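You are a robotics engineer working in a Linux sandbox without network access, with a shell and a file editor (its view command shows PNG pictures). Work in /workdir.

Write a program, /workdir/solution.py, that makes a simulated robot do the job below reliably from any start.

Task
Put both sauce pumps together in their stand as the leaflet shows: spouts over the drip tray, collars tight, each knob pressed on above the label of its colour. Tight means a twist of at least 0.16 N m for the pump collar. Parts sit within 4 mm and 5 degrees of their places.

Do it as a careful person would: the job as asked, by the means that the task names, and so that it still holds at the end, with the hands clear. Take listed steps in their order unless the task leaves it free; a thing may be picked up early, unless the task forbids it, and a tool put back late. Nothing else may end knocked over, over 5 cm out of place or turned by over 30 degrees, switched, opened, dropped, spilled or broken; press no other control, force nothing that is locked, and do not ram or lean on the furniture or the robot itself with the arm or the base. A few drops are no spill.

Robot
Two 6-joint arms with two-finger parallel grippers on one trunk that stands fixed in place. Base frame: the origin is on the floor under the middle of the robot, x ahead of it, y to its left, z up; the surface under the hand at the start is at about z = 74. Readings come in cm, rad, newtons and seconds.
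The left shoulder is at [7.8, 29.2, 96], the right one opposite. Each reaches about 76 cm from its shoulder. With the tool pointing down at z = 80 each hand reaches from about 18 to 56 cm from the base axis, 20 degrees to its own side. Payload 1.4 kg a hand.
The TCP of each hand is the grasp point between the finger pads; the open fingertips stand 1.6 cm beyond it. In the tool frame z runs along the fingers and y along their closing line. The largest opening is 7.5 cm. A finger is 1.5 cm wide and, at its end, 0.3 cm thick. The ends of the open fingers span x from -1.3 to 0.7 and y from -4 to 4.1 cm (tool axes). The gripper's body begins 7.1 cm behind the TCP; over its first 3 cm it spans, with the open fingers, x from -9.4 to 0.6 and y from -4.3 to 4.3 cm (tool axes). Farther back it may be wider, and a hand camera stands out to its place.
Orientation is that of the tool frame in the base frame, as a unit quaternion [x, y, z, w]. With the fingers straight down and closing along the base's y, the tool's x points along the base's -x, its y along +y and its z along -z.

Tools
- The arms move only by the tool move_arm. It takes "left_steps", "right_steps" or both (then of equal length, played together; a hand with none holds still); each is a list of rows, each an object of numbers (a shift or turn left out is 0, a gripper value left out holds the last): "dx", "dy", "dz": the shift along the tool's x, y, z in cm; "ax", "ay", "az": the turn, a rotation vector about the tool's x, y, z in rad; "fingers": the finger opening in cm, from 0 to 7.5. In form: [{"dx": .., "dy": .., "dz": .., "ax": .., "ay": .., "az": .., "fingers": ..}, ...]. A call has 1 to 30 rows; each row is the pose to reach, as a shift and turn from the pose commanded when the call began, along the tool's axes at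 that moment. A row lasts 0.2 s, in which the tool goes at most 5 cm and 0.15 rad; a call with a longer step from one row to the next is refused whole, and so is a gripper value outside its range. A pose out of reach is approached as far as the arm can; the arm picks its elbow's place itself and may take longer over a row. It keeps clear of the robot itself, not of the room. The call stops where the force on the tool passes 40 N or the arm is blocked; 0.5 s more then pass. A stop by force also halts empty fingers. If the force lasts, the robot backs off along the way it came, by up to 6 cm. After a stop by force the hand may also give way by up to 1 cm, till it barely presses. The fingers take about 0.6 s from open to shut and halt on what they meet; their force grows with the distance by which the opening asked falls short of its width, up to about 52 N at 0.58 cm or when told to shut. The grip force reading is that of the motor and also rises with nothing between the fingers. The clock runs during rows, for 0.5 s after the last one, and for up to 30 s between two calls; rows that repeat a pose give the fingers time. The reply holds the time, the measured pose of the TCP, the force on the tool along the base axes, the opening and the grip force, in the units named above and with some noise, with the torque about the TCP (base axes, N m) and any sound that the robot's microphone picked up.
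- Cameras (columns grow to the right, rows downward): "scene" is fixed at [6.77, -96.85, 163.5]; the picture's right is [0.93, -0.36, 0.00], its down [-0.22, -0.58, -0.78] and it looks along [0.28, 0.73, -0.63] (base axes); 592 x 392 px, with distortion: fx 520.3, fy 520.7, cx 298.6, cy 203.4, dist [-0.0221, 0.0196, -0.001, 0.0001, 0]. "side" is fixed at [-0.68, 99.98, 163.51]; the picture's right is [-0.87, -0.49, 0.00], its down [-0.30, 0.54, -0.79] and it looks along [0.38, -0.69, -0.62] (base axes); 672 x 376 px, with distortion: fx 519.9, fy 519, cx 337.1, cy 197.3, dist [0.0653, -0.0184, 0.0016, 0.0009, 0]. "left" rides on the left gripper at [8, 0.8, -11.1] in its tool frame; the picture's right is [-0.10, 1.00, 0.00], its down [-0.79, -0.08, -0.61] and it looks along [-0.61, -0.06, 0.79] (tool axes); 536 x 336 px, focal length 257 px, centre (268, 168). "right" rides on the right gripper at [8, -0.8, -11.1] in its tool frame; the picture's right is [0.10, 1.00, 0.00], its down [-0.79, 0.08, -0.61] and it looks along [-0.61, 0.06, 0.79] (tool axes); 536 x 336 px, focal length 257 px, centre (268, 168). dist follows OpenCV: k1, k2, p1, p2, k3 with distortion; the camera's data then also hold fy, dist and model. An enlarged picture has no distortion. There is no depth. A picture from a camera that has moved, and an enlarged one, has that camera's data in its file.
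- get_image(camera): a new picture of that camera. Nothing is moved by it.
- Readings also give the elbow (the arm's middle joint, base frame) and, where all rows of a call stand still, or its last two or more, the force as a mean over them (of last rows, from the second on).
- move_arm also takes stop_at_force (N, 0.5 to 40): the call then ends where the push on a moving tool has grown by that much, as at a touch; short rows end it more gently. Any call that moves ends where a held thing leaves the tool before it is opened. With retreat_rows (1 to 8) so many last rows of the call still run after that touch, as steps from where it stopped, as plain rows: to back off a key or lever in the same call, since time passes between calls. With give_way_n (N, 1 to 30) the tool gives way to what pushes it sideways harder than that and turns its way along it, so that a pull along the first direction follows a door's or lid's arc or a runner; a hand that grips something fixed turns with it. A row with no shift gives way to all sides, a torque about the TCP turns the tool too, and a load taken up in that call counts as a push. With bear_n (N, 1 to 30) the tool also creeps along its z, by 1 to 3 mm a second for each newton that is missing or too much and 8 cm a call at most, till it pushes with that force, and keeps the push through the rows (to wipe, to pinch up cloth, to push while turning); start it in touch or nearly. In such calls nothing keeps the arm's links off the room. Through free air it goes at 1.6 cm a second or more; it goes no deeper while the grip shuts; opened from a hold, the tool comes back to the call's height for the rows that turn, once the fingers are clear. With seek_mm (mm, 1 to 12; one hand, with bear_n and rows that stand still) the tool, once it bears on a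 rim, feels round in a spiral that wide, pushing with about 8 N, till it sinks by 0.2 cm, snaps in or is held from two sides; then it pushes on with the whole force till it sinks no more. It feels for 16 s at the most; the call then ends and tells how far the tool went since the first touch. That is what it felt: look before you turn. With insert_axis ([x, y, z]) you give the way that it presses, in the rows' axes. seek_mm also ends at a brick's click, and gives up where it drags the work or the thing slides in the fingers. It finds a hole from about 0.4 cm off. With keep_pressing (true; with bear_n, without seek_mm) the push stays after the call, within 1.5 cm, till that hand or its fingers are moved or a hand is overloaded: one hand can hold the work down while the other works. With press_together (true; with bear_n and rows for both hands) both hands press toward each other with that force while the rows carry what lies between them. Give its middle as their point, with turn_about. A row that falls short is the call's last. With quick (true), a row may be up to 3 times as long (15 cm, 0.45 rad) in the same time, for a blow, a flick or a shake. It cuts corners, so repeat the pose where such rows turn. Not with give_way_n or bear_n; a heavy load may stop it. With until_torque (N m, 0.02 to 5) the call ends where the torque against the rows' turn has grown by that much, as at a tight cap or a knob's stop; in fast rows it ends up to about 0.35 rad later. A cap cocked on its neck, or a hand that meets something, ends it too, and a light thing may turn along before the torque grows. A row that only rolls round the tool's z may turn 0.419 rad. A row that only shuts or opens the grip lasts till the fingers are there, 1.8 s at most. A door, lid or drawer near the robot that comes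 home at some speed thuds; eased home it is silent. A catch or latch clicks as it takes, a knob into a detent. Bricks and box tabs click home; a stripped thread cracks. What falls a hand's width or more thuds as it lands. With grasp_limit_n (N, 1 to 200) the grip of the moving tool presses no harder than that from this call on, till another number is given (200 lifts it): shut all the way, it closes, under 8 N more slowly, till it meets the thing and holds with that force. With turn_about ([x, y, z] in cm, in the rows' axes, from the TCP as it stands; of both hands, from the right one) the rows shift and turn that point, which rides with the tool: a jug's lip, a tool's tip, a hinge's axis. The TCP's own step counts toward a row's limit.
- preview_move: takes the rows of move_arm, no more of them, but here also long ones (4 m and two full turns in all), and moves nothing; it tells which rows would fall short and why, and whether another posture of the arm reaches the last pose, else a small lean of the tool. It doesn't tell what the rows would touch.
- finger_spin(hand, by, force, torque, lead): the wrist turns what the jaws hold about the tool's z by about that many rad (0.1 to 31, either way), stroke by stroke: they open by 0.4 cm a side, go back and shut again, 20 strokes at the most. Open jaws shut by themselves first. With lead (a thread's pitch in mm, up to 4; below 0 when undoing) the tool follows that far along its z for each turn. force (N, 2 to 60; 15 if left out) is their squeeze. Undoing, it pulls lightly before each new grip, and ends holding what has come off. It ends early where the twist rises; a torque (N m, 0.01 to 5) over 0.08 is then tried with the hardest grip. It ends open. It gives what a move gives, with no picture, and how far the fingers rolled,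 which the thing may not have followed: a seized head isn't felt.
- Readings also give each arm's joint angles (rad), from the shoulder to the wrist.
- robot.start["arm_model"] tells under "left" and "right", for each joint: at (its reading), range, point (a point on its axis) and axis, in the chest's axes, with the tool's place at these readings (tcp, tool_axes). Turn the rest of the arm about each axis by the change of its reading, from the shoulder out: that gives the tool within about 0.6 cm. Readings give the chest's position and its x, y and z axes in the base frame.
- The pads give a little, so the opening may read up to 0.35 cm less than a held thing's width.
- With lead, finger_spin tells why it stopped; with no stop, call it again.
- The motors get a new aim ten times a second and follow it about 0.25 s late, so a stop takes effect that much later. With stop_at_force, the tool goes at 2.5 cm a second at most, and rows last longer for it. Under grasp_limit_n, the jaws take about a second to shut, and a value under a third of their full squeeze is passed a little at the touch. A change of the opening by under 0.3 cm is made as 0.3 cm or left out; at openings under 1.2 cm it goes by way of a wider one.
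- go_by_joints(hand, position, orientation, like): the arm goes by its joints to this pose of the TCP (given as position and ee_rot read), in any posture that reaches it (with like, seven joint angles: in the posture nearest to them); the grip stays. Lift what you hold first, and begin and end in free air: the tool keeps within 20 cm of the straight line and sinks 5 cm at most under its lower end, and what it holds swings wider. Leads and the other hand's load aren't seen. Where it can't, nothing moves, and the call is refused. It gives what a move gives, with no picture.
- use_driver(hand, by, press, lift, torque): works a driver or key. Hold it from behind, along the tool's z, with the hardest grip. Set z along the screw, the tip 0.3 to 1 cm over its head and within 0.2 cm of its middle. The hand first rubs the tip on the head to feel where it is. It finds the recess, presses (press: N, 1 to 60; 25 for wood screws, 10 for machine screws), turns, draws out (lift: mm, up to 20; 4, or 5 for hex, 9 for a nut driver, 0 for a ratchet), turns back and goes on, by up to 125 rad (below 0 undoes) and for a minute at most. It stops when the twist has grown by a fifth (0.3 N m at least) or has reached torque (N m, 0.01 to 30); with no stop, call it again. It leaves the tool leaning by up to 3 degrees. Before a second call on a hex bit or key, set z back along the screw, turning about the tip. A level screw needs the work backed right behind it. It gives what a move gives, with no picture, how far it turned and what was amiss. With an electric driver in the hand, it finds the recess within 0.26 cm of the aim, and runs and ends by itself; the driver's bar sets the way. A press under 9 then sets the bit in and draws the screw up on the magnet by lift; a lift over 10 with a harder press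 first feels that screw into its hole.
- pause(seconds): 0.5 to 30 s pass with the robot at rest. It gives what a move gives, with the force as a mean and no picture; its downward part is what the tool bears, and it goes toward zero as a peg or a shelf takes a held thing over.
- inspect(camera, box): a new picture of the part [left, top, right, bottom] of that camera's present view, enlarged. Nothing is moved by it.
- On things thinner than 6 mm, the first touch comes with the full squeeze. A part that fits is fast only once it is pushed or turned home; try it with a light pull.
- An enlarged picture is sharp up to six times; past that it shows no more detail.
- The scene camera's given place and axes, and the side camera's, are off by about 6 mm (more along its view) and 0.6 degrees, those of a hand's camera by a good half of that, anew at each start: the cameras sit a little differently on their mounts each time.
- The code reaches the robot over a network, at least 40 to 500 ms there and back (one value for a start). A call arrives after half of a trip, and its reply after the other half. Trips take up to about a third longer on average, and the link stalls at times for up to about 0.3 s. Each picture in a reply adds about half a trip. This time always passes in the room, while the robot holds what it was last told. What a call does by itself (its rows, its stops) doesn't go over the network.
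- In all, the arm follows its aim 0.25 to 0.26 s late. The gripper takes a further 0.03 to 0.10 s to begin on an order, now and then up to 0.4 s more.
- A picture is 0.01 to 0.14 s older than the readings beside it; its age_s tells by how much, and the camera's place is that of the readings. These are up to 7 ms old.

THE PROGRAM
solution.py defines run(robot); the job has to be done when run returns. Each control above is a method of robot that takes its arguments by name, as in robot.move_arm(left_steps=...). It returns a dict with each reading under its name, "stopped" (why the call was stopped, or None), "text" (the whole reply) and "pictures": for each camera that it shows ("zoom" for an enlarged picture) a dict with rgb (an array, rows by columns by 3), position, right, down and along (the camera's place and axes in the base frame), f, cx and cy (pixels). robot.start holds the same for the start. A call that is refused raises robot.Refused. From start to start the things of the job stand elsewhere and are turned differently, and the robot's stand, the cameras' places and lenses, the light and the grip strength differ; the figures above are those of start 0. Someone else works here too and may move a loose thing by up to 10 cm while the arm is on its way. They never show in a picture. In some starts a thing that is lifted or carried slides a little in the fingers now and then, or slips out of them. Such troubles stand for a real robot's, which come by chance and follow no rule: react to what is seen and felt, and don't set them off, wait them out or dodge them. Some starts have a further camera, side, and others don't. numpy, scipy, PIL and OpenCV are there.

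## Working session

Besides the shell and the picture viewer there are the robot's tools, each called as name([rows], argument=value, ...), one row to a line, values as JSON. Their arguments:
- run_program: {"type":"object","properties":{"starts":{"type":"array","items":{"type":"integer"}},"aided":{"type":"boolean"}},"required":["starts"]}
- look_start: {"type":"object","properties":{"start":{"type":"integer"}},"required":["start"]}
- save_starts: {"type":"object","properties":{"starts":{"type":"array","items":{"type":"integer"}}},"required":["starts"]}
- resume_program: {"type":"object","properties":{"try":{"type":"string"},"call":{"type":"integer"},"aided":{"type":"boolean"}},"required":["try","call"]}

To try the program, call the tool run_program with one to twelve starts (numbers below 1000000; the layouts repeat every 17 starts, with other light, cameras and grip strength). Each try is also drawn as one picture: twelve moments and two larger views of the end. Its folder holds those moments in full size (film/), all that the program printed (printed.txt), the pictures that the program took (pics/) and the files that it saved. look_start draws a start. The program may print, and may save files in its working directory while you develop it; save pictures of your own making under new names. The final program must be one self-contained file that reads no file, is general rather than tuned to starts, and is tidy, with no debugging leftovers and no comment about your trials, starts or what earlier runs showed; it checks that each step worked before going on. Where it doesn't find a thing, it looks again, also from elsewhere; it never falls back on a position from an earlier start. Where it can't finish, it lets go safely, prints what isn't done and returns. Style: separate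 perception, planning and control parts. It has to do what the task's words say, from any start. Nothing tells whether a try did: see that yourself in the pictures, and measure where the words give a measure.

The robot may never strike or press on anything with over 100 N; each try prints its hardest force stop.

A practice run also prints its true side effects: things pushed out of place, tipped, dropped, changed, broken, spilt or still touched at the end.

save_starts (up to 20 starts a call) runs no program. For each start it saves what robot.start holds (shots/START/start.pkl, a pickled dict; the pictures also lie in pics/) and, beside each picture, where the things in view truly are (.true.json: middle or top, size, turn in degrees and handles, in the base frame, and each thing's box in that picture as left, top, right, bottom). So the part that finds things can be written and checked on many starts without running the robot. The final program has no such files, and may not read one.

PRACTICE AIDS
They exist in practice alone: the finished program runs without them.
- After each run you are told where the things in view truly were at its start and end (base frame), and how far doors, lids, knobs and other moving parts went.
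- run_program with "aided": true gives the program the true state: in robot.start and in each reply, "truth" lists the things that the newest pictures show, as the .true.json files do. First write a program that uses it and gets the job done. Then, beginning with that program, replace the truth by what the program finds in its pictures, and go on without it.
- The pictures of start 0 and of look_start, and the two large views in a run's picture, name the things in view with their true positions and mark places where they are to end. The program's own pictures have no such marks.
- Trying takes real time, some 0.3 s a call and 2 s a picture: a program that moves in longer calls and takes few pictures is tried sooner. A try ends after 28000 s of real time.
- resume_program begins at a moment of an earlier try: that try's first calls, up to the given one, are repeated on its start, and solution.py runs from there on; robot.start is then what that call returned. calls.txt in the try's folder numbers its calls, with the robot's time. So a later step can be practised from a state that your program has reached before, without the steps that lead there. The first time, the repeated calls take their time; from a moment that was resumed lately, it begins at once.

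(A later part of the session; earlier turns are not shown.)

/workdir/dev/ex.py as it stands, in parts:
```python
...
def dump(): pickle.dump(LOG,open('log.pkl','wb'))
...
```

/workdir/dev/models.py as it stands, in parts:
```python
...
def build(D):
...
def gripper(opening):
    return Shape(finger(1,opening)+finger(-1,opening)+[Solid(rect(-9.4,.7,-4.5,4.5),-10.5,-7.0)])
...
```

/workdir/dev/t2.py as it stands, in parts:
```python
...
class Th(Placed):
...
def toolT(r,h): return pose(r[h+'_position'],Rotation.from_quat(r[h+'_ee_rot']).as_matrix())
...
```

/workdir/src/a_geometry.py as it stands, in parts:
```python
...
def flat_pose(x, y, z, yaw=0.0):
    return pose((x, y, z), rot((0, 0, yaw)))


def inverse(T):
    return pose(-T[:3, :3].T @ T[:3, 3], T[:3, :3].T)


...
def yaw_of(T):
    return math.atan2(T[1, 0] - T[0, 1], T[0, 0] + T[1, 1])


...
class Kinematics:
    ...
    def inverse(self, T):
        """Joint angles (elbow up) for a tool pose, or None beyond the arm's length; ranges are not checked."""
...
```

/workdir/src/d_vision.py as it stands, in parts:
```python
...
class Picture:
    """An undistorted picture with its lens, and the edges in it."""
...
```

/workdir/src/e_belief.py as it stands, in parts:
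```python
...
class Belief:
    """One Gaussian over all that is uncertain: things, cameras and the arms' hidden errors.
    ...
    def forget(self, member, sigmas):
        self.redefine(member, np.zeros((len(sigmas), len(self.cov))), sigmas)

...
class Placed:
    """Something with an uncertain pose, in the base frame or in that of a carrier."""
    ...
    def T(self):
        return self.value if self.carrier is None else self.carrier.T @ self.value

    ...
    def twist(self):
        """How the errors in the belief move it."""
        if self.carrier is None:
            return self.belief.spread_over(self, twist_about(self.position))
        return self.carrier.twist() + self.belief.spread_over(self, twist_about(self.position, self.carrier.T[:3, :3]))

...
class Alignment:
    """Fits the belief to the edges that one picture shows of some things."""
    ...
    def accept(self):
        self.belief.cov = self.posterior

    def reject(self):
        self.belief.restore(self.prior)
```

```bash
cd /workdir; cat src/d_vision.py src/e_belief.py
```

```text
from b_shapes import *  # build:drop

# ---------------------------------------------------------------- perception: pictures and edges

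DIRECTIONS = 8


class Picture:
    """An undistorted picture with its lens, and the edges in it."""

    def __init__(self, data):
        self.rgb = np.asarray(data["rgb"])
        self.f = float(data["f"])
        self.centre = np.array([data["cx"] - 0.5, data["cy"] - 0.5])
        self.size = np.array(self.rgb.shape[1::-1])
        u, _, vt = np.linalg.svd(np.column_stack([data["right"], data["down"], data["along"]]))
        self.stated = pose(data["position"], u @ vt)
        self.smooth = cv2.GaussianBlur(self.rgb.astype(np.float32), (0, 0), 0.8)
        dx, dy = (cv2.Sobel(self.smooth, cv2.CV_32F, *order, scale=1 / 8) for order in ((1, 0), (0, 1)))
        self.tensor = [(a * b).mean(2) for a, b in ((dx, dx), (dx, dy), (dy, dy))]
        self.grain = 0.6 + 1.5 * float(np.sqrt(np.percentile((self.tensor[0] + self.tensor[2])[::3, ::3], 30)))
        self.maps = {}

    def pixels(self, local):
        return self.centre + self.f * local[..., :2] / np.maximum(local[..., 2:], 1e-3)

    def inside(self, pixels, border=2):
        return np.all((pixels > border) & (pixels < self.size - 1 - border), axis=-1)

    def strength(self, slope):
        """Edge slope on a scale from 0 to 1, so that faint edges count nearly as much as strong ones."""
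        return slope ** 2 / (slope ** 2 + (2 * self.grain) ** 2)

    def edge_map(self, spread):
        """For each direction, how much each pixel lies on an edge across it, less what is usual nearby."""
        if spread not in self.maps:
            if 0 not in self.maps:
                self.maps[0] = self.thin_edges()
            layers = self.maps[0]
            if spread:
                near = cv2.getStructuringElement(cv2.MORPH_ELLIPSE, (2 * spread - 1,) * 2)
                layers = [cv2.GaussianBlur(cv2.dilate(layer, near), (0, 0), 0.7 * spread) for layer in layers]
                layers = [layer - 0.7 * cv2.blur(layer, (8 * spread + 13,) * 2) for layer in layers]
            self.maps[spread] = np.array(layers)
        return self.maps[spread]

    def thin_edges(self):
        xx, xy, yy = self.tensor
        angle = 0.5 * np.arctan2(2 * xy, xx - yy)
        slope = np.sqrt(np.hypot(xx - yy, 2 * xy))
        u, v = np.meshgrid(*(np.arange(n, dtype=np.float32) for n in self.size))
        du, dv = np.cos(angle), np.sin(angle)
        crest = slope >= np.maximum(*(cv2.remap(slope, u + s * du, v + s * dv, cv2.INTER_LINEAR) for s in (-1, 1)))
        value = cv2.dilate(crest.astype(np.float32), np.ones((2, 2), np.uint8)) * self.strength(slope)
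        return np.array([value * np.clip(3 * np.cos(2 * angle - 2 * k * math.pi / DIRECTIONS) - 1.8, 0, 1)
                         for k in range(DIRECTIONS)], np.float32)

    def edge_score(self, pixels, normals, spread):
        """The edge map's value at these pixels; 0 outside the picture."""
        direction = np.rint(np.arctan2(normals[..., 1], normals[..., 0]) * DIRECTIONS / math.pi).astype(int) % DIRECTIONS
        u, v = (np.rint(pixels[..., k]).astype(int) for k in (0, 1))
        ok = (u >= 0) & (u < self.size[0]) & (v >= 0) & (v < self.size[1])
        return self.edge_map(spread)[direction, v * ok, u * ok] * ok

    def nearest_edges(self, pixels, normals, room, reach):
        """How far along each normal, within its room, the likeliest edge lies, and how strong it is."""
        steps = np.arange(-math.ceil(2 * reach) - 2, math.ceil(2 * reach) + 2.1, 0.5)
        along = np.stack([-normals[:, 1], normals[:, 0]], 1)
        profile = 0
        for side in (-1.2, 0, 1.2):
            at = ((pixels + side * along)[:, None] + steps[:, None] * normals[:, None]).astype(np.float32)
            profile = profile + cv2.remap(self.smooth, at[..., 0], at[..., 1], cv2.INTER_LINEAR,
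                                          borderMode=cv2.BORDER_REPLICATE) / 3
        slope = np.sqrt(((profile[:, 3:] - profile[:, :-3]) ** 2).mean(2)) / 1.5
        before, here, after = slope[:, :-2], slope[:, 1:-1], slope[:, 2:]
        offset = (steps[1:-4] + 0.75) + 0.25 * (after - before) / np.maximum(2 * here - before - after, 1e-6)
        allowed = (offset > -room[:, :1]) & (offset < room[:, 1:])
        strength = self.strength(here) * ((here >= before) & (here > after) & allowed)
        best = np.argmax(strength * here ** 0.25 * np.exp(-0.5 * np.minimum((offset / reach) ** 2, 50)), axis=1)
        rows = np.arange(len(best))
        strength = strength[rows, best]
        return np.where(strength > 0, offset[rows, best], 0), strength


class Outline:
    """The edges of one thing that a camera can see."""

    def __init__(self, picture, camera, shape, place, blockers=(), spacing=3.0):
        self.picture = picture
        eye = apply(inverse(place), camera[:3, 3])
        self.points, self.tangents, self.runs, self.spacing = shape.outline(eye)
        self.project(inverse(camera) @ place)
        self.all_runs = len(self.points)
        self.index = np.arange(len(self.points))
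        self.keep(picture.inside(self.pixels) & (self.local[:, 2] > 2) & (self.length > 0.15))
        cells = np.column_stack([self.runs, np.floor(self.pixels / spacing)]).astype(np.int64) @ [1 << 24, 1 << 12, 1]
        self.keep(np.sort(np.unique(cells, return_index=True)[1]))
        self.keep(~shape.hides(eye, self.points))
        self.unblocked = len(self.points)
        for other, where in blockers:
            if len(self.points):
                into = inverse(where)
                self.keep(~other.hides(apply(into, camera[:3, 3]), apply(into @ place, self.points)))
        self.gaps = self.gaps_to_neighbours(spacing)

    def gaps_to_neighbours(self, least):
        """Pixels to the next edge that runs alongside, against and with each normal."""
        (u, v), (nu, nv) = self.pixels.T.astype(np.float32), self.normals.T.astype(np.float32)
        du, dv = u - u[:, None], v - v[:, None]
        parallel = nu * nu[:, None] + nv * nv[:, None]
        alongside = (np.abs(parallel) > 0.8) & (self.runs != self.runs[:, None])
        parallel = np.where(alongside, parallel, 1)
        across = (du * nu + dv * nv) / parallel
        span = np.maximum(least, 0.6 * self.spacing * self.length * self.picture.f / self.local[:, 2])
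        alongside &= np.abs((dv * nu[:, None] - du * nv[:, None]) / parallel) < span
        alongside &= np.abs(across) > 0.4
        return np.column_stack([np.where(alongside & (s * across > 0), s * across, 99).min(1, initial=99) for s in (-1, 1)])

    def match(self, reach):
        """Offsets to the picture's edges, their strength, and the doubt from edges too close to tell apart."""
        offset, strength = self.picture.nearest_edges(self.pixels, self.normals, np.maximum(0.55 * self.gaps, 1.0), reach)
        crowding = self.gaps.min(1)
        return offset, strength, np.where(crowding < 4, 0.5 * np.minimum(crowding, 4.5 - crowding), 0)

    def __len__(self):
        return len(self.points)

    def keep(self, which):
        for name in ("points", "tangents", "runs", "spacing", "local", "pixels", "normals", "length", "index"):
            setattr(self, name, getattr(self, name)[which])

    def project(self, into_camera):
        self.local = apply(into_camera, self.points)
        self.pixels = self.picture.pixels(self.local)
        t = self.tangents @ into_camera[:3, :3].T
        along = t[:, :2] - self.local[:, :2] * t[:, 2:] / np.maximum(self.local[:, 2:], 1e-3)
        self.length = np.hypot(along[:, 0], along[:, 1])
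        self.normals = np.stack([-along[:, 1], along[:, 0]], 1) / np.maximum(self.length, 1e-9)[:, None]

    def motion(self, camera):
        """Pixels moved (points, 2, 6) per twist of the thing, given about the base frame's origin."""
        x, y, z = self.local.T
        lens = np.stack([np.stack([1 / z, 0 * z, -x / z ** 2], 1), np.stack([0 * z, 1 / z, -y / z ** 2], 1)], 1)
        shift = self.picture.f * lens @ camera[:3, :3].T
        return np.concatenate([shift, np.cross(apply(camera, self.local)[:, None], shift)], 2)
from d_vision import *  # build:drop

# ---------------------------------------------------------------- perception: the joint estimate


def twist_about(origin, axes=np.eye(3)):
    """From a shift and a turn about origin (along axes) to a twist about the base frame's origin."""
    lever = np.cross(origin, axes.T).T
    return np.block([[axes, lever], [np.zeros((3, 3)), axes]])


def nudged(T, change):
    return pose(T[:3, 3] + change[:3], rot(change[3:]) @ T[:3, :3])


class Belief:
    """One Gaussian over all that is uncertain: things, cameras and the arms' hidden errors.

    A member has a value and a method nudge(change); its error has a slot in the covariance.
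    """

    def __init__(self):
        self.slots, self.cov = {}, np.zeros((0, 0))
        self.random = np.random.default_rng(0)

    def add(self, member, sigmas):
        n, m = len(self.cov), len(sigmas)
        self.slots[member] = slice(n, n + m)
        self.cov = np.pad(self.cov, (0, m))
        self.loosen(member, sigmas)

    def loosen(self, member, sigmas):
        slot = self.slots[member]
        self.cov[slot, slot] += np.diag(np.square(sigmas))

    def redefine(self, member, matrix, sigmas):
        """The member's error becomes matrix times the present errors, plus fresh noise."""
        slot = self.slots[member]
        rows = matrix @ self.cov
        self.cov[slot, :], self.cov[:, slot] = rows, rows.T
        self.cov[slot, slot] = rows @ matrix.T
        self.loosen(member, sigmas)

    def forget(self, member, sigmas):
        self.redefine(member, np.zeros((len(sigmas), len(self.cov))), sigmas)

    def spread_over(self, member, block):
        matrix = np.zeros((len(block), len(self.cov)))
        matrix[:, self.slots[member]] = block
        return matrix

    def save(self):
        return {member: member.value.copy() for member in self.slots}, self.cov.copy()

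    def restore(self, saved, change=None):
        values, cov = saved
        self.cov = cov.copy()
        for member, slot in self.slots.items():
            member.value = values[member].copy()
            if change is not None and change[slot].any():
                member.nudge(change[slot])

    def measure(self, matrix, residual, sigmas):
        """Take in that matrix times the errors was found to be residual."""
        gain = np.linalg.solve(matrix @ self.cov @ matrix.T + np.diag(np.square(sigmas)), matrix @ self.cov).T
        self.restore(self.save(), gain @ residual)
        self.cov -= gain @ matrix @ self.cov
        self.cov = (self.cov + self.cov.T) / 2


class Placed:
    """Something with an uncertain pose, in the base frame or in that of a carrier."""

    def __init__(self, belief, T, sigmas, carrier=None):
        self.belief, self.value, self.carrier = belief, T.copy(), carrier
        belief.add(self, sigmas)

    @property
    def T(self):
        return self.value if self.carrier is None else self.carrier.T @ self.value

    @property
    def position(self):
        return self.T[:3, 3]

    def nudge(self, change):
        self.value = nudged(self.value, change)

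    def twist(self):
        """How the errors in the belief move it."""
        if self.carrier is None:
            return self.belief.spread_over(self, twist_about(self.position))
        return self.carrier.twist() + self.belief.spread_over(self, twist_about(self.position, self.carrier.T[:3, :3]))

    def hand_to(self, carrier, sigmas):
        """Let it ride with another carrier (None: the room) from where it is now."""
        T, twist = self.T, self.twist()
        frame = np.eye(4) if carrier is None else carrier.T
        if carrier is not None:
            twist = twist - carrier.twist()
        self.value, self.carrier = inverse(frame) @ T, carrier
        self.belief.redefine(self, np.linalg.solve(twist_about(T[:3, 3], frame[:3, :3]), twist), sigmas)


class Alignment:
    """Fits the belief to the edges that one picture shows of some things."""

    MODEL_ERROR = 0.025
    SPREADS = (16, 8, 4, 2, 1)

    def __init__(self, belief, picture, camera, things, blockers):
        self.belief, self.picture, self.camera, self.blockers = belief, picture, camera, blockers
        self.things = list(things)
        self.prior = belief.save()
        self.change = np.zeros(len(belief.cov))
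        self.trace()
        self.support, self.surprise, self.score = {}, 0.0, 0.0

    def trace(self):
        around = [(b, b.shape, b.T) for b in self.blockers]
        traced = {t: Outline(self.picture, self.camera.T, t.shape, t.T, [(s, T) for b, s, T in around if b is not t])
                  for t in self.things}
        self.outlines = {t: outline for t, outline in traced.items() if len(outline) >= 6}

    def move_to(self, change):
        self.change = change
        self.belief.restore(self.prior, change)
        into = inverse(self.camera.T)
        for thing, outline in self.outlines.items():
            outline.project(into @ thing.T)

    def gather(self, name):
        return np.concatenate([getattr(outline, name) for outline in self.outlines.values()])

    def twists(self):
        own = self.camera.twist()
        return [thing.twist() - own for thing in self.outlines]

    def search(self, widest):
        """Try many poses within the prior, from coarse to fine, and move to the best."""
        values, vectors = np.linalg.eigh(self.prior[1])
        root = vectors[:, values > 1e-12] * np.sqrt(values[values > 1e-12])
        camera = self.camera.T
        motion = np.concatenate([o.motion(camera) @ (twist @ root) for o, twist in zip(self.outlines.values(), self.twists())])
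        chosen = np.sort(self.belief.random.permutation(len(motion))[:220])
        motion, pixels, normals = motion[chosen], self.gather("pixels")[chosen], self.gather("normals")[chosen]
        _, sizes, modes = np.linalg.svd(motion.reshape(-1, root.shape[1]) / math.sqrt(len(motion)), full_matrices=False)
        count = min(8, int((sizes > 0.7).sum()))
        if count == 0:
            return 0.0
        sizes, modes = sizes[:count], modes[:count]
        motion = (motion @ modes.T).reshape(-1, count).T.astype(np.float32)
        here = modes @ np.linalg.lstsq(root, self.change, rcond=None)[0]
        weight = 40 * min(1.0, len(pixels) / 120) ** 0.5
        best, width = np.zeros((1, count)), np.minimum(1.5, widest / sizes)
        for spread in [s for s in self.SPREADS if s <= max(1, min(widest, sizes[0]) / 2)] + [1]:
            tries = best[self.belief.random.integers(len(best), size=900)]
            tries = np.vstack([best, tries + width * self.belief.random.normal(size=tries.shape)])
            moved = pixels + (tries.astype(np.float32) @ motion).reshape(len(tries), -1, 2)
            score = weight * self.picture.edge_score(moved, normals, spread).mean(1) - 0.25 * ((tries + here) ** 2).sum(1)
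            best = self.distinct(tries[np.argsort(-score)[:80]], sizes / spread)
            width = np.minimum(0.7, 0.6 * spread / sizes)
        self.move_to(self.change + root @ modes.T @ best[0])
        return float(np.linalg.norm(best[0] * sizes))

    @staticmethod
    def distinct(ranked, scale, most=6):
        kept = [ranked[0]]
        for candidate in ranked[1:]:
            if len(kept) < most and np.linalg.norm((np.array(kept) - candidate) * scale, axis=1).min() > 1.0:
                kept.append(candidate)
        return np.array(kept)

    def step(self, reach):
        """One robust Gauss-Newton step towards the nearest edges."""
        n = len(self.change)
        information, pull, camera = np.zeros((n, n)), np.zeros(n), self.camera.T
        for (thing, outline), twist in zip(self.outlines.items(), self.twists()):
            offset, strength, doubt = outline.match(reach)
            scale = self.picture.f / outline.local[:, 2]
            tolerance = np.maximum(0.7 * reach, 1.5 * self.MODEL_ERROR * scale)
            trust = strength / (1 + (offset / tolerance) ** 2) ** 2
            company = np.bincount(outline.runs, trust)[outline.runs]
            weight = trust / (0.3 + company * (0.04 + doubt ** 2 + (self.MODEL_ERROR * scale) ** 2))
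            rows = np.einsum("ni,nij->nj", outline.normals, outline.motion(camera))
            information += twist.T @ ((rows.T * weight) @ rows) @ twist
            pull += twist.T @ (rows.T @ (weight * offset))
            self.support[thing] = float(np.mean(strength * (np.abs(offset) < np.maximum(1.2, 0.05 * scale))))
        cov = self.prior[1]
        blend_in = np.linalg.inv(np.eye(n) + information @ cov)
        dual = blend_in @ (pull + information @ self.change)
        self.move_to(cov @ dual)
        self.surprise = math.sqrt(max(0.0, dual @ self.change))
        self.posterior = (cov @ blend_in + blend_in.T @ cov) / 2

    def run(self, widest=200.0):
        for _ in range(2):
            if not self.outlines:
                return self
            moved = self.search(widest)
            if moved > 3:
                self.trace()
            if moved < 10:
                break
            widest = 0.25 * moved + 2
        for reach in (3.0, 2.0, 1.5, 1.2, 1.2) if self.outlines else ():
            self.step(reach)
        if self.outlines:
            self.score = float(np.average([self.support[t] for t in self.outlines], weights=[len(o) for o in self.outlines.values()]))
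        return self

    def accept(self):
        self.belief.cov = self.posterior

    def reject(self):
        self.belief.restore(self.prior)
```

```bash
cd /workdir; cat dev/ex.py dev/models.py dev/viz.py dev/mont.py
```

```text
import sys,pickle,time; sys.path.insert(0,'/workdir/src')
from a_geometry import *
np.set_printoptions(precision=2,suppress=True,linewidth=200)
class XArm:
    def __init__(s,robot,h):
        s.robot,s.h=robot,h; st=robot.start
        s.K=Kinematics(st['arm_model'][h],st['chest position'],st['chest axes']) if 'arm_model' in st else None
        s.read(st); s.cmd=s.T.copy()
    def read(s,r):
        s.r=r; s.T=pose(r[s.h+'_position'],Rotation.from_quat(r[s.h+'_ee_rot']).as_matrix())
        s.q=np.array(r[s.h+'_joint angles'])[Kinematics.MOVING]; s.F=np.array(r[s.h+'_wrist_force'])
    def rows(s,Ts,fingers=None,**k):
        rows=[]
        for T in Ts:
            D=inverse(s.cmd)@T; v=rotvec(D)
            row=dict(zip(('dx','dy','dz','ax','ay','az'),map(float,[*D[:3,3],*v])))
            if fingers is not None: row['fingers']=fingers
            rows.append(row)
        r=s.robot.move_arm(**{s.h+'_steps':rows},**k); s.read(r); s.cmd=Ts[-1].copy()
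        if r['stopped']: print('STOP',r['stopped']); s.cmd=s.T.copy()
        return r
    def line(s,T,step=3.0,hold=0,**k):
        d,a=gap(s.cmd,T); n=max(1,math.ceil(max(d/step,a/(0.04*step))))
        Ts=[blend(s.cmd,T,(i+1)/n) for i in range(n)]+[T]*hold
        for i in range(0,len(Ts),30): r=s.rows(Ts[i:i+30],**k)
        return r
    def joints(s,T):
        r=s.robot.go_by_joints(hand=s.h,position=[float(x) for x in T[:3,3]],orientation=[float(x) for x in Rotation.from_matrix(T[:3,:3]).as_quat()])
        s.read(r); s.cmd=T.copy(); return r
def TP(x,y,z,h=0,p=0): return pose((x,y,z),tool_rotation(np.radians(h),np.radians(p)))
def proj(pic,P):
    v=np.asarray(P,float)-pic['position']; z=v@pic['along']
    return np.stack([pic['cx']+pic['f']*(v@pic['right'])/z,pic['cy']+pic.get('fy',pic['f'])*(v@pic['down'])/z],-1)
LOG=[]
def snap(robot,cam,tag='',arm=None,at=None,rad=None):
    r=robot.get_image(camera=cam); p=r['pictures'][cam]
    if at is not None:
        H,W=p['rgb'].shape[:2]; c=proj(p,at); s=p['f']*rad/((np.array(at)-p['position'])@p['along'])
        box=[max(0,c[0]-s*W/H),max(0,c[1]-s),min(W,c[0]+s*W/H),min(H,c[1]+s)]
        r=robot.inspect(camera=cam,box=[float(b) for b in box]); p=r['pictures']['zoom']
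    LOG.append(dict(tag=tag,cam=cam,pic=p,truth=r.get('truth'),r=None if arm is None else {k:v for k,v in arm.r.items() if k not in('pictures','text')},cmd=None if arm is None else arm.cmd))
    cv2.imwrite(f'{tag}.png',p['rgb'][...,::-1])
    return p
def dump(): pickle.dump(LOG,open('log.pkl','wb'))
def LOOK(hand,target,dist,h,p,off=20):
    """tool pose whose camera sees target at dist, off degrees from tool z"""
    R=tool_rotation(np.radians(h),np.radians(p)); cam=np.array([8,0.8 if hand=='left' else -0.8,-11.1])
    o=np.radians(off); t=cam+dist*np.array([-np.sin(o),0,np.cos(o)])
    return pose(np.array(target)-R@t,R)
import signal
def watchdog(seconds):
    def stop(*a): raise SystemExit('WATCHDOG')
    signal.signal(signal.SIGALRM,stop); signal.alarm(seconds)
import sys; sys.path.insert(0,'/workdir/src')
from b_shapes import *
D=dict(
 st_a=6.1,st_b=10.5,st_h=5.0,st_ia=5.7,st_y0=.6,st_y1=10.1,st_f=.4,st_lx=-12.4,st_lh=1.2,st_li=-12.0,st_lb=10.1,lab_w=3.5,lab_z0=2.2,lab_z1=4.4,lab_y=5.3,
 jar_a=5.5,jar_b=4.5,jar_r=.8,jar_h=8.0,jar_w=.3,jar_a0=5.5,jar_b0=4.5,
 tr_a=2.65,tr_b=9.5,tr_r=.6,tr_h=1.8,tr_w=.25,tr_s=2.35,tr_rw=.18,tr_rh=1.7,
 lid_a=5.7,lid_b=4.7,lid_z0=.6,lid_z1=.9,nk_x=1.0,nk_r=1.8,nk_i=1.38,nk_h=2.6,sp_x=-3.4,sp_r=.45,sp_z=5.2,sp_x1=-8.9,sp_z1=3.8,sp_b=1.0,sp_zb=4.2,sp_x2=-8.2,
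 br_r=1.3,br_R=1.6,br_z=9.2,br_h=10.1,br_i=1.0,br_c=1.2,br_t=1.5,
 pl_R=.95,pl_z=3.0,pl_r=.5,pl_h=13.4,pl_t=.42,
 co_r=2.27,co_h=2.75,co_z=2.5,co_t=2.1,co_i=.58,
 kn_r=1.1,kn_z=1.5,kn_R=1.9,kn_z2=2.5,kn_h=3.0,kn_t=1.45,
 rk_a=2.2,rk_b=11.0,rk_h=3.0,rk_r=1.08,rk_R=1.45)
def build(D):
    g=type('o',(),D); S={}
    bay=lambda s:rect(-g.st_ia,g.st_ia,*sorted((s*g.st_y0,s*g.st_y1)))
    marks=section_lines(centred(2*g.st_a,2*g.st_b),g.st_h)+section_lines(centred(2*g.st_a,2*g.st_b),0)
    for s in (1,-1):
        marks+=[straight_line(np.array([x,s*g.st_b,0.]),np.array([x,s*g.st_b,g.st_h])) for x in (-g.st_a,g.st_a)]
        c=[np.array([-g.st_a-.02,s*g.lab_y+y,z]) for y,z in ((-g.lab_w,g.lab_z0),(g.lab_w,g.lab_z0),(g.lab_w,g.lab_z1),(-g.lab_w,g.lab_z1))]
        marks+=[straight_line(c[i],c[(i+1)%4]) for i in range(4)]
    S['stand']=Shape([Solid(rect(-g.st_a,g.st_a,*sorted((0,s*g.st_b))),g.st_f,g.st_h,hole=bay(s),lines='T') for s in (1,-1)]+
        [Solid(rect(g.st_lx,g.st_a,-g.st_b,g.st_b),0,g.st_f,lines='b'),
         Solid(rect(g.st_lx,-g.st_a,-g.st_b,g.st_b),g.st_f,g.st_lh,hole=rect(g.st_li,-g.st_a,-g.st_lb,g.st_lb),lines='tT')],marks)
    S['jar']=Shape([Solid(centred(2*g.jar_a0,2*g.jar_b0,g.jar_r),0,g.jar_h,centred(2*g.jar_a,2*g.jar_b,g.jar_r),hole=centred(2*(g.jar_a-g.jar_w),2*(g.jar_b-g.jar_w),g.jar_r-g.jar_w),lines='btsT'),
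        Solid(centred(2*g.jar_a-.5,2*g.jar_b-.5,g.jar_r),0,.3,lines='')],period=math.pi)
    S['tray']=Shape([Solid(centred(2*g.tr_a,2*g.tr_b,g.tr_r),0,g.tr_h,hole=centred(2*(g.tr_a-g.tr_w),2*(g.tr_b-g.tr_w),g.tr_r-g.tr_w),lines='btsT'),
        Solid(centred(2*g.tr_a-.5,2*g.tr_b-.5,g.tr_r),0,.2,lines='')]+
        [Solid(rect(-g.tr_a+g.tr_w,g.tr_a-g.tr_w,k*g.tr_s-g.tr_rw,k*g.tr_s+g.tr_rw),.2,g.tr_rh,lines='t') for k in range(-3,4)],period=math.pi)
    path=[(g.sp_x,0,g.lid_z1),(g.sp_x,0,g.sp_zb),(g.sp_x-g.sp_b,0,g.sp_z),(g.sp_x2,0,g.sp_z),(g.sp_x1,0,g.sp_z-.6),(g.sp_x1,0,g.sp_z1)]
    S['lid']=Shape([Solid(centred(2*g.lid_a,2*g.lid_b),g.lid_z0,g.lid_z1,hole=disc(g.nk_i,g.nk_x),lines='bt'),Solid(centred(10.2,8.2,.5),0,g.lid_z0,hole=centred(9.6,7.6,.2),lines=''),
        Solid(disc(g.nk_r,g.nk_x),g.lid_z1,g.nk_h,hole=disc(g.nk_i,g.nk_x),lines='btsT')]+[rod(a,b,g.sp_r,'s' if i in(0,2) else '') for i,(a,b) in enumerate(zip(path,path[1:]))])
    S['barrel']=Shape([Solid(disc(g.br_r),0,g.br_z,lines='bs'),Solid(disc(g.br_R),g.br_z,g.br_h-.1,hole=disc(g.br_i),lines='bsT'),Solid(disc(g.br_R),g.br_h-.1,g.br_h,disc(g.br_t),hole=disc(g.br_c),lines='btT')],period=0)
    S['plunger']=Shape([Solid(disc(g.pl_R),0,g.pl_z),Solid(disc(g.pl_r),g.pl_z,g.pl_h-.1,lines='s'),Solid(disc(g.pl_r),g.pl_h-.1,g.pl_h,disc(g.pl_t),lines='t')],period=0)
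    S['collar']=Shape([Solid(disc(g.co_r),0,g.co_z,hole=disc(1.85),lines='bs'),Solid(disc(g.co_r),g.co_z,g.co_h,disc(g.co_t),hole=disc(g.co_i),lines='btT')],period=0)
    S['knob']=Shape([Solid(disc(g.kn_r),0,g.kn_z,lines='bs'),Solid(disc(g.kn_R),g.kn_z,g.kn_z2),Solid(disc(g.kn_R),g.kn_z2,g.kn_h,disc(g.kn_t),lines='ts')],period=0)
    S['rack']=Shape([Solid(rect(-g.rk_a,g.rk_a,-g.rk_b+k*g.rk_b/2,-g.rk_b+(k+1)*g.rk_b/2),0,g.rk_h,hole=disc(g.rk_R if k%2 else g.rk_r,0,-8.25+5.5*k),lines='T') for k in range(4)],
        Solid(centred(2*g.rk_a,2*g.rk_b),0,g.rk_h).creases())
    return S
def finger(side,opening):
    y=lambda a,b:sorted((side*(opening/2+a),side*(opening/2+b)))
    return [Solid(rect(-4.5,.6,*y(0,1.6)),-4.,1.7,rect(-1.1,.3,*y(0,.35))),Solid(rect(-8.5,.6,*y(0,3.3)),-7.2,-4.,rect(-4.5,.6,*y(0,1.6)))]
def gripper(opening):
    return Shape(finger(1,opening)+finger(-1,opening)+[Solid(rect(-9.4,.7,-4.5,4.5),-10.5,-7.0)])
def from_truth(t):
    n=t['name']; c=np.array(t['centre']); yaw=np.radians(t.get('yaw',0))
    for k in ('jar','lid','barrel','plunger','tray','collar','knob'):
        if n.endswith(k) and ('pump' in n or 'sauce' in n or 'drip' in n):
            z=t['foot_top_z'][0]
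            if k in('jar','lid','tray'): yaw+=math.pi/2
            T=flat_pose(c[0],c[1],z,yaw)
            if k=='lid': T=T@pose((1.85,0,0))
            return k,T
    return None,None
from models import *
from d_vision import *
from mont import mont
def draw(pic,outs,scale=1,color=(0,255,0),im=None):
    if im is None: im=cv2.resize(pic.rgb[...,::-1],None,fx=scale,fy=scale,interpolation=cv2.INTER_CUBIC)
    for o in outs:
        for p in (o.pixels+.5)*scale-.5:
            cv2.circle(im,tuple(np.rint(p*16).astype(int)),12,color,-1,cv2.LINE_AA,4)
    return im
def outlines(pic,C,bodies,extra=(),spacing=3.):
    return [Outline(pic,C,s,T,[b for j,b in enumerate(bodies) if j!=i]+list(extra),spacing) for i,(s,T) in enumerate(bodies)]
import sys,cv2,numpy as np
def mont(files,out,cols=3,w=None):
    ims=[cv2.imread(f) if isinstance(f,str) else f for f in files]
    if w: ims=[cv2.resize(i,(w,int(i.shape[0]*w/i.shape[1])),interpolation=cv2.INTER_AREA if w<i.shape[1] else cv2.INTER_CUBIC) for i in ims]
    H=max(i.shape[0] for i in ims);W=max(i.shape[1] for i in ims);n=len(ims);cols=min(cols,n)
    M=np.zeros((H*((n+cols-1)//cols),W*cols,3),np.uint8)
    for k,i in enumerate(ims):
        i=i.copy()
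        if isinstance(files[k],str): cv2.putText(i,files[k].split('/')[-1][:-4],(4,14),0,.45,(0,255,0),1)
        M[k//cols*H:k//cols*H+i.shape[0],k%cols*W:k%cols*W+i.shape[1]]=i
    cv2.imwrite(out,M)
if __name__=='__main__':
    import os; os.system('rm -f /tmp/m.png'); mont([f for f in sys.argv[3:] if os.path.exists(f)],'/tmp/m.png',int(sys.argv[1]),int(sys.argv[2]))
```

```bash
cd /workdir; cat dev/t2.py dev/bundle.py dev/armerr.py; cat solution.py
```

```text
from viz import *
from e_belief import *
import pickle,time
np.set_printoptions(precision=2,suppress=True,linewidth=200)
class Th(Placed):
    def __init__(s,b,k,S,T,sig): Placed.__init__(s,b,T,sig); s.kind=k; s.shape=S[k]
class Blk:
    def __init__(s,shape,T): s.shape=shape; s.T=T
def toolT(r,h): return pose(r[h+'_position'],Rotation.from_quat(r[h+'_ee_rot']).as_matrix())
def process(run,stand,rack,S,truth=None):
    L=pickle.load(open(f'/workdir/runs/{run}/log.pkl','rb')); st=L[-1].get('start')
    if truth is None: truth=st['truth']
    b=Belief()
    th=[Th(b,k,S,T,[.03,.03,0,0,0,.006 if S[k].period else 0]) for k,T in map(from_truth,truth) if k]
    stand=Th(b,'stand',S,flat_pose(*stand),[1,1,0,0,0,.03]); th+=[stand,Th(b,'rack',S,flat_pose(*rack),[.05,.05,0,0,0,.003])]
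    cam=Placed(b,np.eye(4),[1]*6); out=[]
    E=[e for e in L if 'pic' in e]; E.sort(key=lambda e:'all' not in e['tag'])
    for e in E:
        t=time.time(); p=Picture(e['pic']); ex=[]; cam.value=p.stated.copy()
        if e['r']:
            h=e['cam']; g=Placed(b,inverse(p.stated)@toolT(e['r'],h),[],cam) if 0 else Blk(gripper(7.5),None)
            G=inverse(p.stated)@toolT(e['r'],h); g=type('G',(),dict(shape=gripper(7.5),T=property(lambda s,G=G:cam.T@G)))(); ex=[g]
            b.forget(cam,[.7]*3+[.04]*3)
        else: b.forget(cam,[.6]*3+[.008]*3)
        a=Alignment(b,p,cam,th,th+ex).run()
        if a.score>.35: a.accept()
        out.append(dict(e=e,C=cam.T.copy(),score=a.score,stated=p.stated,G=ex and G))
        D_=inverse(p.stated)@cam.T
        out[-1]['im']=draw(p,a.outlines.values())
        if a.score<=.35: a.reject()
    print(run,'stand',stand.position,np.degrees(yaw_of(stand.T)),np.array([o['score'] for o in out]))
    return out,[(t.kind,t.T.copy()) for t in th],st
if __name__=='__main__':
    S=build(D); R={}
    for run,stand,rack in (('010_start4',(62.5,2,74,0),(45.5,28.45,74)),('010_start10',(62.5,7,74,0),(45.5,33.45,74))):
        R[run]=process(run,stand,rack,S)
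    R['006']=process('006_start0',(57.6,4,74,0),(40.5,28.45,74),S,R and pickle.load(open('/workdir/runs/006_start0/log.pkl','rb')) and [t for t in __import__('json').load(open('/workdir/shots/0/pics/000_scene.true.json'))['things']])
    pickle.dump(R,open('/tmp/R.pkl','wb'))
    o=R['010_start4'][0]; o6=R['006'][0]
    mont([o[i]['im'] for i in (2,4,28)]+[x['im'] for x in o6[:9]],'/tmp/m.png',3)
import os; os.environ['OPENBLAS_NUM_THREADS']='1'
from t2 import *
import json
cv2.setNumThreads(1)
def bundle(views,bodies,D,sig,reaches,free=None):
    """views: dict(pic,C,sigC,C0,bodies=[ids],ex) ; bodies: id->dict(kind,T,T0,sig)"""
    keys=[k for k in D if free is None or k.startswith(free)]; D0=dict(D); nb={k:len(keys)+6*i for i,k in enumerate(bodies)}; n=len(keys)+6*len(bodies)
    for reach in reaches:
        S=build(D); SP={}
        for k in keys:
            Sp=build({**D,k:D[k]+1e-4})
            for kind in S:
                a,b=S[kind].outline(np.array([30,20,40.]))[0],Sp[kind].outline(np.array([30,20,40.]))[0]
                if a.shape==b.shape and np.abs(a-b).max()>1e-7: SP.setdefault(kind,[]).append((keys.index(k),Sp[kind]))
        H=np.zeros((n,n)); g=np.zeros(n); back=[]; sup={}
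        for v in views:
            p=Picture(v['pic']); C=v['C']; B=[(S[bodies[i]['kind']],bodies[i]['T']) for i in v['bodies']]
            O=outlines(p,C,B,[(s,C@G) for s,G in v['ex']]); Hv=np.zeros((n+6,n+6)); gv=np.zeros(n+6); v['O']=O
            for i,o,(s,T) in zip(v['bodies'],O,B):
                if len(o)<6: continue
                sc=p.f/o.local[:,2]; rc=max(1.2,reach*np.median(sc))
                off,st,db=o.match(min(rc,14)); tr=st/(1+(off/rc/.7)**2)**2
                w=tr/(.3+np.bincount(o.runs,tr)[o.runs]*(.1+4*db**2+(.012*sc)**2))
                rows=np.einsum('ni,nij->nj',o.normals,o.motion(C)); cols=list(range(nb[i],nb[i]+6))+list(range(n,n+6))
                J=[rows@twist_about(T[:3,3]),-rows@twist_about(C[:3,3])]; eye=apply(inverse(T),C[:3,3])
                for j,sp in SP.get(bodies[i]['kind'],[]):
                    P=sp.outline(eye)[0]
                    if len(P)!=o.all_runs: continue
                    J.append(((((P[o.index]-o.points)/1e-4)@T[:3,:3].T)*rows[:,:3]).sum(1)[:,None]); cols.append(j)
                J=np.hstack(J); Hv[np.ix_(cols,cols)]+=(J.T*w)@J; gv[cols]+=J.T@(w*off)
                sup.setdefault(bodies[i]['kind'],[]).append(np.mean(st*(abs(off)<np.maximum(.8,.03*sc))))
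            e=np.r_[v['C0'][:3,3]-C[:3,3],rotvec(v['C0'][:3,:3]@C[:3,:3].T)]; W=1/np.square(v['sigC'])
            Hc=np.linalg.inv(Hv[n:,n:]+np.diag(W)); gc=gv[n:]+W*e; X=Hv[:n,n:]; v['cov']=Hc
            H+=Hv[:n,:n]-X@Hc@X.T; g+=gv[:n]-X@Hc@gc; back.append((Hc,gc,X))
        for j,k in enumerate(keys): s=sig.get(k,.3); H[j,j]+=1/s**2; g[j]+=(D0[k]-D[k])/s**2
        for i,b in bodies.items():
            e=np.r_[b['T0'][:3,3]-b['T'][:3,3],rotvec(b['T0'][:3,:3]@b['T'][:3,:3].T)]; W=1/np.maximum(b['sig'],1e-5)**2; sl=slice(nb[i],nb[i]+6)
            H[sl,sl]+=np.diag(W); g[sl]+=W*e
        Ci=np.linalg.inv(H); x=Ci@g
        for j,k in enumerate(keys): D[k]+=x[j]
        for i,b in bodies.items(): b['T']=nudged(b['T'],x[nb[i]:nb[i]+6])
        for v,(Hc,gc,X) in zip(views,back): v['C']=nudged(v['C'],Hc@(gc-X.T@x))
        print(reach,{k:round(float(np.mean(s)),2) for k,s in sup.items()},flush=True)
    print(' '.join(f'{k}={D[k]:.2f}({100*Ci[j,j]**.5:.0f})' for j,k in enumerate(keys)))
if __name__=='__main__':
    R=pickle.load(open('/tmp/R.pkl','rb')); views=[]; bodies={}
    for run,(out,th,st) in R.items():
        for i,(k,T) in enumerate(th):
            s=[1,1,0,0,0,.03] if k=='stand' else [.3,.3,0,0,0,.003] if k=='rack' else [.03,.03,0,0,0,.006]
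            bodies[run,i]=dict(kind=k,T=T,T0=T,sig=np.array(s))
        for o in out:
            views.append(dict(pic=o['e']['pic'],C=o['C'],C0=o['stated'],sigC=[1]*3+[.05]*3 if o['e']['r'] else [.6]*3+[.01]*3,bodies=[(run,i) for i in range(len(th))],ex=[(gripper(7.5),o['G'])] if o['e']['r'] else [],run=run,e=o['e']))
    D.update(tr_s=2.45,st_lh=.9,rk_h=3.3,pl_z=2.9)
    sig=dict(jar_h=.03,br_h=.03,pl_h=.03,kn_h=.03,co_h=.03,tr_h=.03,jar_a=.03,jar_b=.03,lid_b=.03)
    bundle(views,bodies,D,sig,[.25,.25,.2,.15,.12,.1,.08,.06,.05,.05])
    pickle.dump((views,bodies,D,{r:R[r][2] for r in R}),open('/tmp/B.pkl','wb'))
    mont([draw(Picture(views[i]['pic']),views[i]['O']) for i in (2,54,106,107,108,109,110,111,112)],'/tmp/m.png',3)
import os; os.environ['OPENBLAS_NUM_THREADS']='1'
from t2 import *
views,bodies,D,ST=pickle.load(open('/tmp/B.pkl','rb'))
def grav(K,q):
    P,A,T=K.joints_in_space(q)
    com=[(P[1]+P[2])/2,P[2],(P[2]+P[3])/2,P[3],P[4],apply(T,[-4.4,0,-11])]; m=[.4,.6,.5,.4,.4,.9]; link=[1,1,2,2,3,5]
    return np.array([sum(mm*9.81*np.cross(c-P[j],-UP)@A[j]/100 for c,mm,l in zip(com,m,link) if l>=j) for j in range(6)])
for run in ('010_start4','010_start10'):
  st=ST[run]
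  for h in ('right','left'):
    K=Kinematics(st['arm_model'][h],st['chest position'],st['chest axes']); V=[v for v in views if v['run']==run and v['e']['cam']==h]
    Q=np.array([np.array(v['e']['r'][h+'_joint angles'])[K.MOVING] for v in V]); G=np.array([grav(K,q) for q in Q])
    lag=np.array([K.inverse(v['e']['cmd'])-q for v,q in zip(V,Q)]); dirn=np.sign(np.diff(Q,axis=0,prepend=Q[:1]))
    Y=[];JJ=[];MM=[];EE=[]
    for v,q in zip(V,Q):
        T=toolT(v['e']['r'],h); Tt=v['C']@inverse(v['C0'])@T
        Y.append(np.r_[Tt[:3,3]-T[:3,3],rotvec(Tt[:3,:3]@T[:3,:3].T)]); JJ.append(K.jacobian(q))
        MM.append(np.linalg.solve(twist_about(T[:3,3]),twist_about(T[:3,3],T[:3,:3]))); EE.append(np.r_[T[:3,:3].T@Y[-1][:3],np.degrees(T[:3,:3].T@Y[-1][3:])])
    Y=np.array(Y); EE=np.array(EE); w=np.array([1,1,1,30,30,30.])
    print(run,h,'tool-frame err mean',EE.mean(0),'sd',EE.std(0))
    def fit(name,f,show=False):
        A=np.vstack([f(i)*w[:,None] for i in range(len(V))]); y=(Y*w).ravel(); x=np.linalg.solve(A.T@A+1e-2*np.eye(A.shape[1]),A.T@y); r=(y-A@x).reshape(-1,6)/w
        print('  ',name,'res cm',r[:,:3].std(0),'deg',np.degrees(r[:,3:].std(0)))
        if show: print('      mount',x[:3],np.degrees(x[3:6]),'rest',np.degrees(x[6:]))
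    fit('tool',lambda i:MM[i],1)
    fit('tool+off',lambda i:np.hstack([MM[i],JJ[i]]),1)
    fit('+flex',lambda i:np.hstack([MM[i],JJ[i],(JJ[i]*G[i])[:,1:]]),1)
    fit('+flex+sgn',lambda i:np.hstack([MM[i],JJ[i],(JJ[i]*G[i])[:,1:],(JJ[i]*np.tanh(G[i]*20))[:,3:]]))
    fit('+flex+dir',lambda i:np.hstack([MM[i],JJ[i],(JJ[i]*G[i])[:,1:],JJ[i]*dirn[i]]))
    fit('+flex+base',lambda i:np.hstack([MM[i],JJ[i],(JJ[i]*G[i])[:,1:],np.linalg.solve(twist_about(toolT(V[i]['e']['r'],h)[:3,3]),twist_about(K.base))]))
    fit('+flex+gain',lambda i:np.hstack([MM[i],JJ[i],(JJ[i]*G[i])[:,1:],JJ[i]*(Q[i]-Q.mean(0))]))
import sys; print('numpy' in sys.modules); sys.path.insert(0,'/workdir/dev')
from ex import *
def run(robot):
    watchdog(500)
    R=XArm(robot,'right'); L=XArm(robot,'left')
    rng=np.random.default_rng(1)
    truth=[t for t in robot.start['truth'] if 'pizza' not in t['name'] and 'pot' not in t['name']]
    rack=np.mean([t['centre'] for t in truth if 'plunger' in t['name']],0)
    c=np.array([rack[0]+16.5,rack[1]-24,77])
    spots=[(np.array(t['centre']),max(t['size'])*.5+.8 if 'tray' not in t['name'] else 6) for t in truth]+[(c+[x,y,0],6) for x in (-7,2) for y in (-6,6)]
    def zooms(cam,A,p,group,most):
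        H,W=p['rgb'].shape[:2]; n=0
        for at,rad in sorted(spots,key=lambda s:np.linalg.norm(s[0]-p['position'])):
            d=(at-p['position'])@p['along']; u=proj(p,at); s=max(p['f']*rad/d,H/12)
            if d<5 or not(0<u[0]<W and 0<u[1]<(H*.55 if A else H)) or n>=most: continue
            s=min(s,H/3); u=np.clip(u,[s*W/H,s],[W-s*W/H,H-s])
            z=robot.inspect(camera=cam,box=[max(0.,u[0]-s*W/H),max(0.,u[1]-s),min(W,u[0]+s*W/H),min(H,u[1]+s)])['pictures']['zoom']
            LOG.append({**LOG[-1],'pic':z,'zoom':True}); n+=1
    R.line(TP(28,-42,100,0,10)); L.line(TP(28,42,100,0,10))
    for cam in ('scene','side'):
        p=snap(robot,cam,cam+'all',None,c+[-6,0,-2],30); zooms(cam,None,robot.start['pictures'][cam],cam,20)
    for o in (7.5,5,2.5,0):
        for A in (R,L):
            A.rows([A.cmd]*3,fingers=o)
            z=robot.inspect(camera=A.h,box=[140,100,396,260])['pictures']['zoom']
            LOG.append(dict(finger=z,cam=A.h,r={k:v for k,v in A.r.items() if k not in('pictures','text')})); cv2.imwrite(f'finger_{A.h}{o}.png',z['rgb'][...,::-1])
    for A in (R,L): A.rows([A.cmd]*3,fingers=7.5)
    for A,sg in ((R,-1),(L,1)):
        n=0
        for trial in range(600):
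            at=c+[rng.uniform(-18,6),sg*rng.uniform(-5,35),0]
            T=LOOK(A.h,at,rng.uniform(22,30),rng.uniform(-60,60)-sg*15,rng.uniform(-15,40),22)
            cam=apply(T,[8,0,-11.1]); low=92 if sg>0 else 88
            if A.K.margin(A.K.inverse(T))<0.08 or T[2,3]<low or cam[2]<low+1 or T[0,3]>c[0]+4 or T[0,3]<22 or sg*T[1,3]<-8: continue
            if not all(A.K.margin(A.K.inverse(blend(A.cmd,T,s)))>.02 for s in np.linspace(.1,1,12)): continue
            A.line(T,hold=2); p=snap(robot,A.h,f'{A.h}{n:02d}',A); zooms(A.h,A,p,n,5); n+=1
            if n==7: break
        A.line(TP(28,sg*42,100,0,10))
    R.line(TP(40,-8,98,0,0)); L.line(TP(40,12,98,-90,52))
    snap(robot,'left','gside',L); LOG[-1]['skip']=True; LOG[-1]['other']=R.T
    L.line(TP(30,40,100,0,10))
    LOG.append(dict(start={k:v for k,v in robot.start.items() if k!='pictures'}))
    dump()
```

View /workdir/start0/pics/000_scene.png

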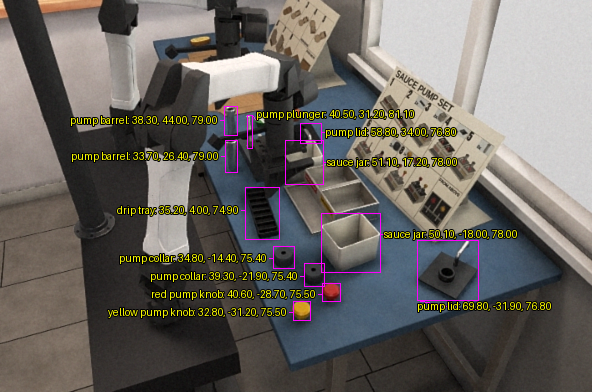

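View /workdir/start0/pics/000_side.png

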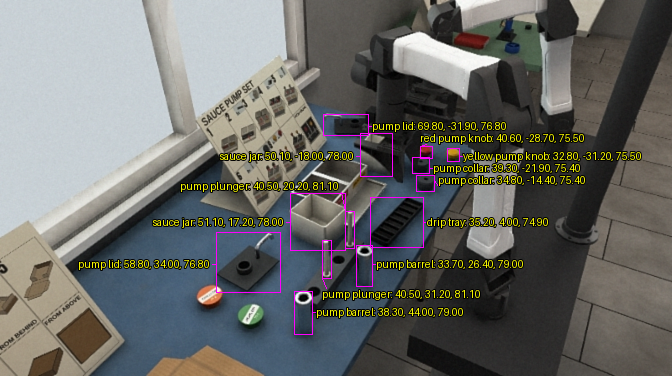

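```bash
cd /workdir/dev; cat > t3.py <<'E'
import os; os.environ['OPENBLAS_NUM_THREADS']='1'
from t2 import *
cv2.setNumThreads(1)
def process2(run,stand,rack,S):
    L=pickle.load(open(f'/workdir/runs/{run}/log.pkl','rb')); st=L[-1].get('start'); truth=st['truth']
    b=Belief()
    th=[Th(b,k,S,T,[.03,.03,0,0,0,.006 if S[k].period else 0]) for k,T in map(from_truth,truth) if k]
    stand=Th(b,'stand',S,flat_pose(*stand),[2,2,0,0,0,.03]); th+=[stand,Th(b,'rack',S,flat_pose(*rack),[.05,.05,0,0,0,.003])]
    cam=Placed(b,np.eye(4),[1]*6); out=[]
    for e in [e for e in L if 'pic' in e and not e.get('skip')]:
        p=Picture(e['pic']); ex=[]
        if not e.get('zoom'):
            base=p.stated.copy(); cam.value=p.stated.copy(); grp=len(out)
            b.forget(cam,[.7]*3+[.04]*3 if e['r'] else [.6]*3+[.008]*3)
        rel=inverse(base)@p.stated
        view=type('V',(),dict(T=property(lambda s,rel=rel:cam.T@rel),twist=lambda s:cam.twist()))()
        G=None
        if e['r']:
            G=inverse(base)@toolT(e['r'],e['cam']); ex=[type('G',(),dict(shape=gripper(7.5),T=property(lambda s,G=G:cam.T@G)))()]
        a=Alignment(b,p,view,th,th+ex).run()
        if a.score>.3: a.accept()
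        else: a.reject()
        out.append(dict(e=e,grp=grp,rel=rel,score=a.score,base=base,G=G)); out[grp]['C']=cam.T.copy()
    print(run,'stand',stand.position,np.degrees(yaw_of(stand.T)),np.array([o['score'] for o in out]))
    return out,[(t.kind,t.T.copy()) for t in th],st
if __name__=='__main__':
    D.update(tr_s=2.5,st_lh=1.0,st_h=5.3,st_lx=-12.15,st_li=-11.7,rk_h=3.26,rk_a=2.39,pl_z=2.9,nk_x=1.2,lid_z1=.96,lab_z0=2.8,lab_y=5.33,lab_w=3.4,tr_rh=1.4,br_R=1.69,st_y0=.66,st_y1=10.)
    S=build(D); R={}
    for run,rack in (('011_start2',(35.5,33.45,74)),('011_start7',(45.5,28.45,74)),('011_start13',(40.5,33.45,74))):
        R[run]=process2(run,(rack[0]+17,rack[1]-26,74,0),rack,S)
    pickle.dump((R,D),open('/tmp/R3.pkl','wb'))
E
time timeout 500 python t3.py
```

```text
011_start2 stand [53.14  6.66 74.  ] -0.5340619710186312 [0.74 0.59 0.75 0.65 0.76 0.64 0.78 0.41 0.46 0.58 0.5  0.36 0.65 0.7  0.68 0.7  0.73 0.78 0.51 0.52 0.52 0.42 0.5  0.35 0.4  0.26 0.18 0.17 0.24 0.54 0.32 0.47 0.72 0.6  0.67 0.67 0.55 0.3  0.36
 0.2  0.3  0.67 0.58 0.39 0.73 0.32 0.65 0.31 0.71 0.74 0.72 0.74 0.69 0.58 0.66 0.62 0.67 0.73 0.35 0.16 0.73 0.7  0.71 0.83 0.41 0.65 0.48 0.32 0.34 0.8  0.33 0.24 0.66 0.66 0.31 0.37 0.67 0.39
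 0.48 0.39 0.24 0.46 0.23 0.23 0.55 0.7  0.54 0.1  0.49 0.57 0.47 0.14 0.65 0.19 0.19 0.17 0.59 0.6  0.67 0.36 0.53 0.23 0.66 0.63 0.63 0.57 0.55 0.54 0.64 0.54 0.15 0.54 0.17 0.64 0.55 0.24 0.35]
011_start7 stand [61.52  1.28 74.  ] -0.15872981716577533 [0.62 0.51 0.72 0.58 0.25 0.7  0.68 0.61 0.12 0.66 0.48 0.49 0.79 0.69 0.72 0.77 0.75 0.71 0.76 0.59 0.61 0.61 0.65 0.55 0.74 0.57 0.47 0.64 0.6  0.49 0.6  0.59 0.65 0.64 0.65 0.64 0.66 0.39 0.53
 0.28 0.49 0.58 0.66 0.34 0.45 0.52 0.43 0.44 0.75 0.79 0.67 0.8  0.67 0.68 0.68 0.72 0.69 0.28 0.21 0.75 0.75 0.79 0.49 0.67 0.45 0.7  0.5  0.42 0.62 0.53 0.74 0.63 0.58 0.45 0.4  0.55 0.54 0.72
 0.7  0.61 0.62 0.64 0.77 0.69 0.59 0.62 0.69 0.57 0.69 0.62 0.55 0.41 0.32 0.6  0.35 0.59 0.53 0.55 0.78 0.3  0.21 0.61 0.61 0.57 0.48 0.53 0.29 0.7  0.58 0.6  0.58 0.55 0.63 0.68 0.62 0.58 0.57
 0.68 0.64]
011_start13 stand [56.74  6.16 74.  ] -0.7158060865351551 [0.55 0.65 0.66 0.47 0.38 0.71 0.69 0.38 0.57 0.2  0.26 0.47 0.67 0.34 0.38 0.19 0.54 0.25 0.71 0.71 0.73 0.64 0.55 0.68 0.51 0.6  0.53 0.58 0.27 0.42 0.56 0.56 0.61 0.54 0.61 0.54 0.59 0.27 0.34
 0.34 0.49 0.37 0.66 0.37 0.47 0.62 0.46 0.4  0.73 0.68 0.73 0.66 0.66 0.78 0.63 0.72 0.19 0.31 0.71 0.79 0.77 0.63 0.29 0.57 0.65 0.41 0.45 0.5  0.45 0.49 0.62 0.53 0.4  0.3  0.28 0.28 0.62 0.62
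 0.39 0.58 0.61 0.51 0.52 0.66 0.41 0.37 0.13 0.76 0.59 0.27 0.39 0.58 0.27 0.47 0.62 0.57 0.57 0.55 0.39 0.58 0.63 0.51 0.58 0.6  0.49 0.6  0.59 0.48 0.55 0.52 0.52 0.28 0.61 0.48 0.45 0.24 0.79
 0.55]
real	0m18.355s
user	0m17.861s
sys	0m0.484s
```

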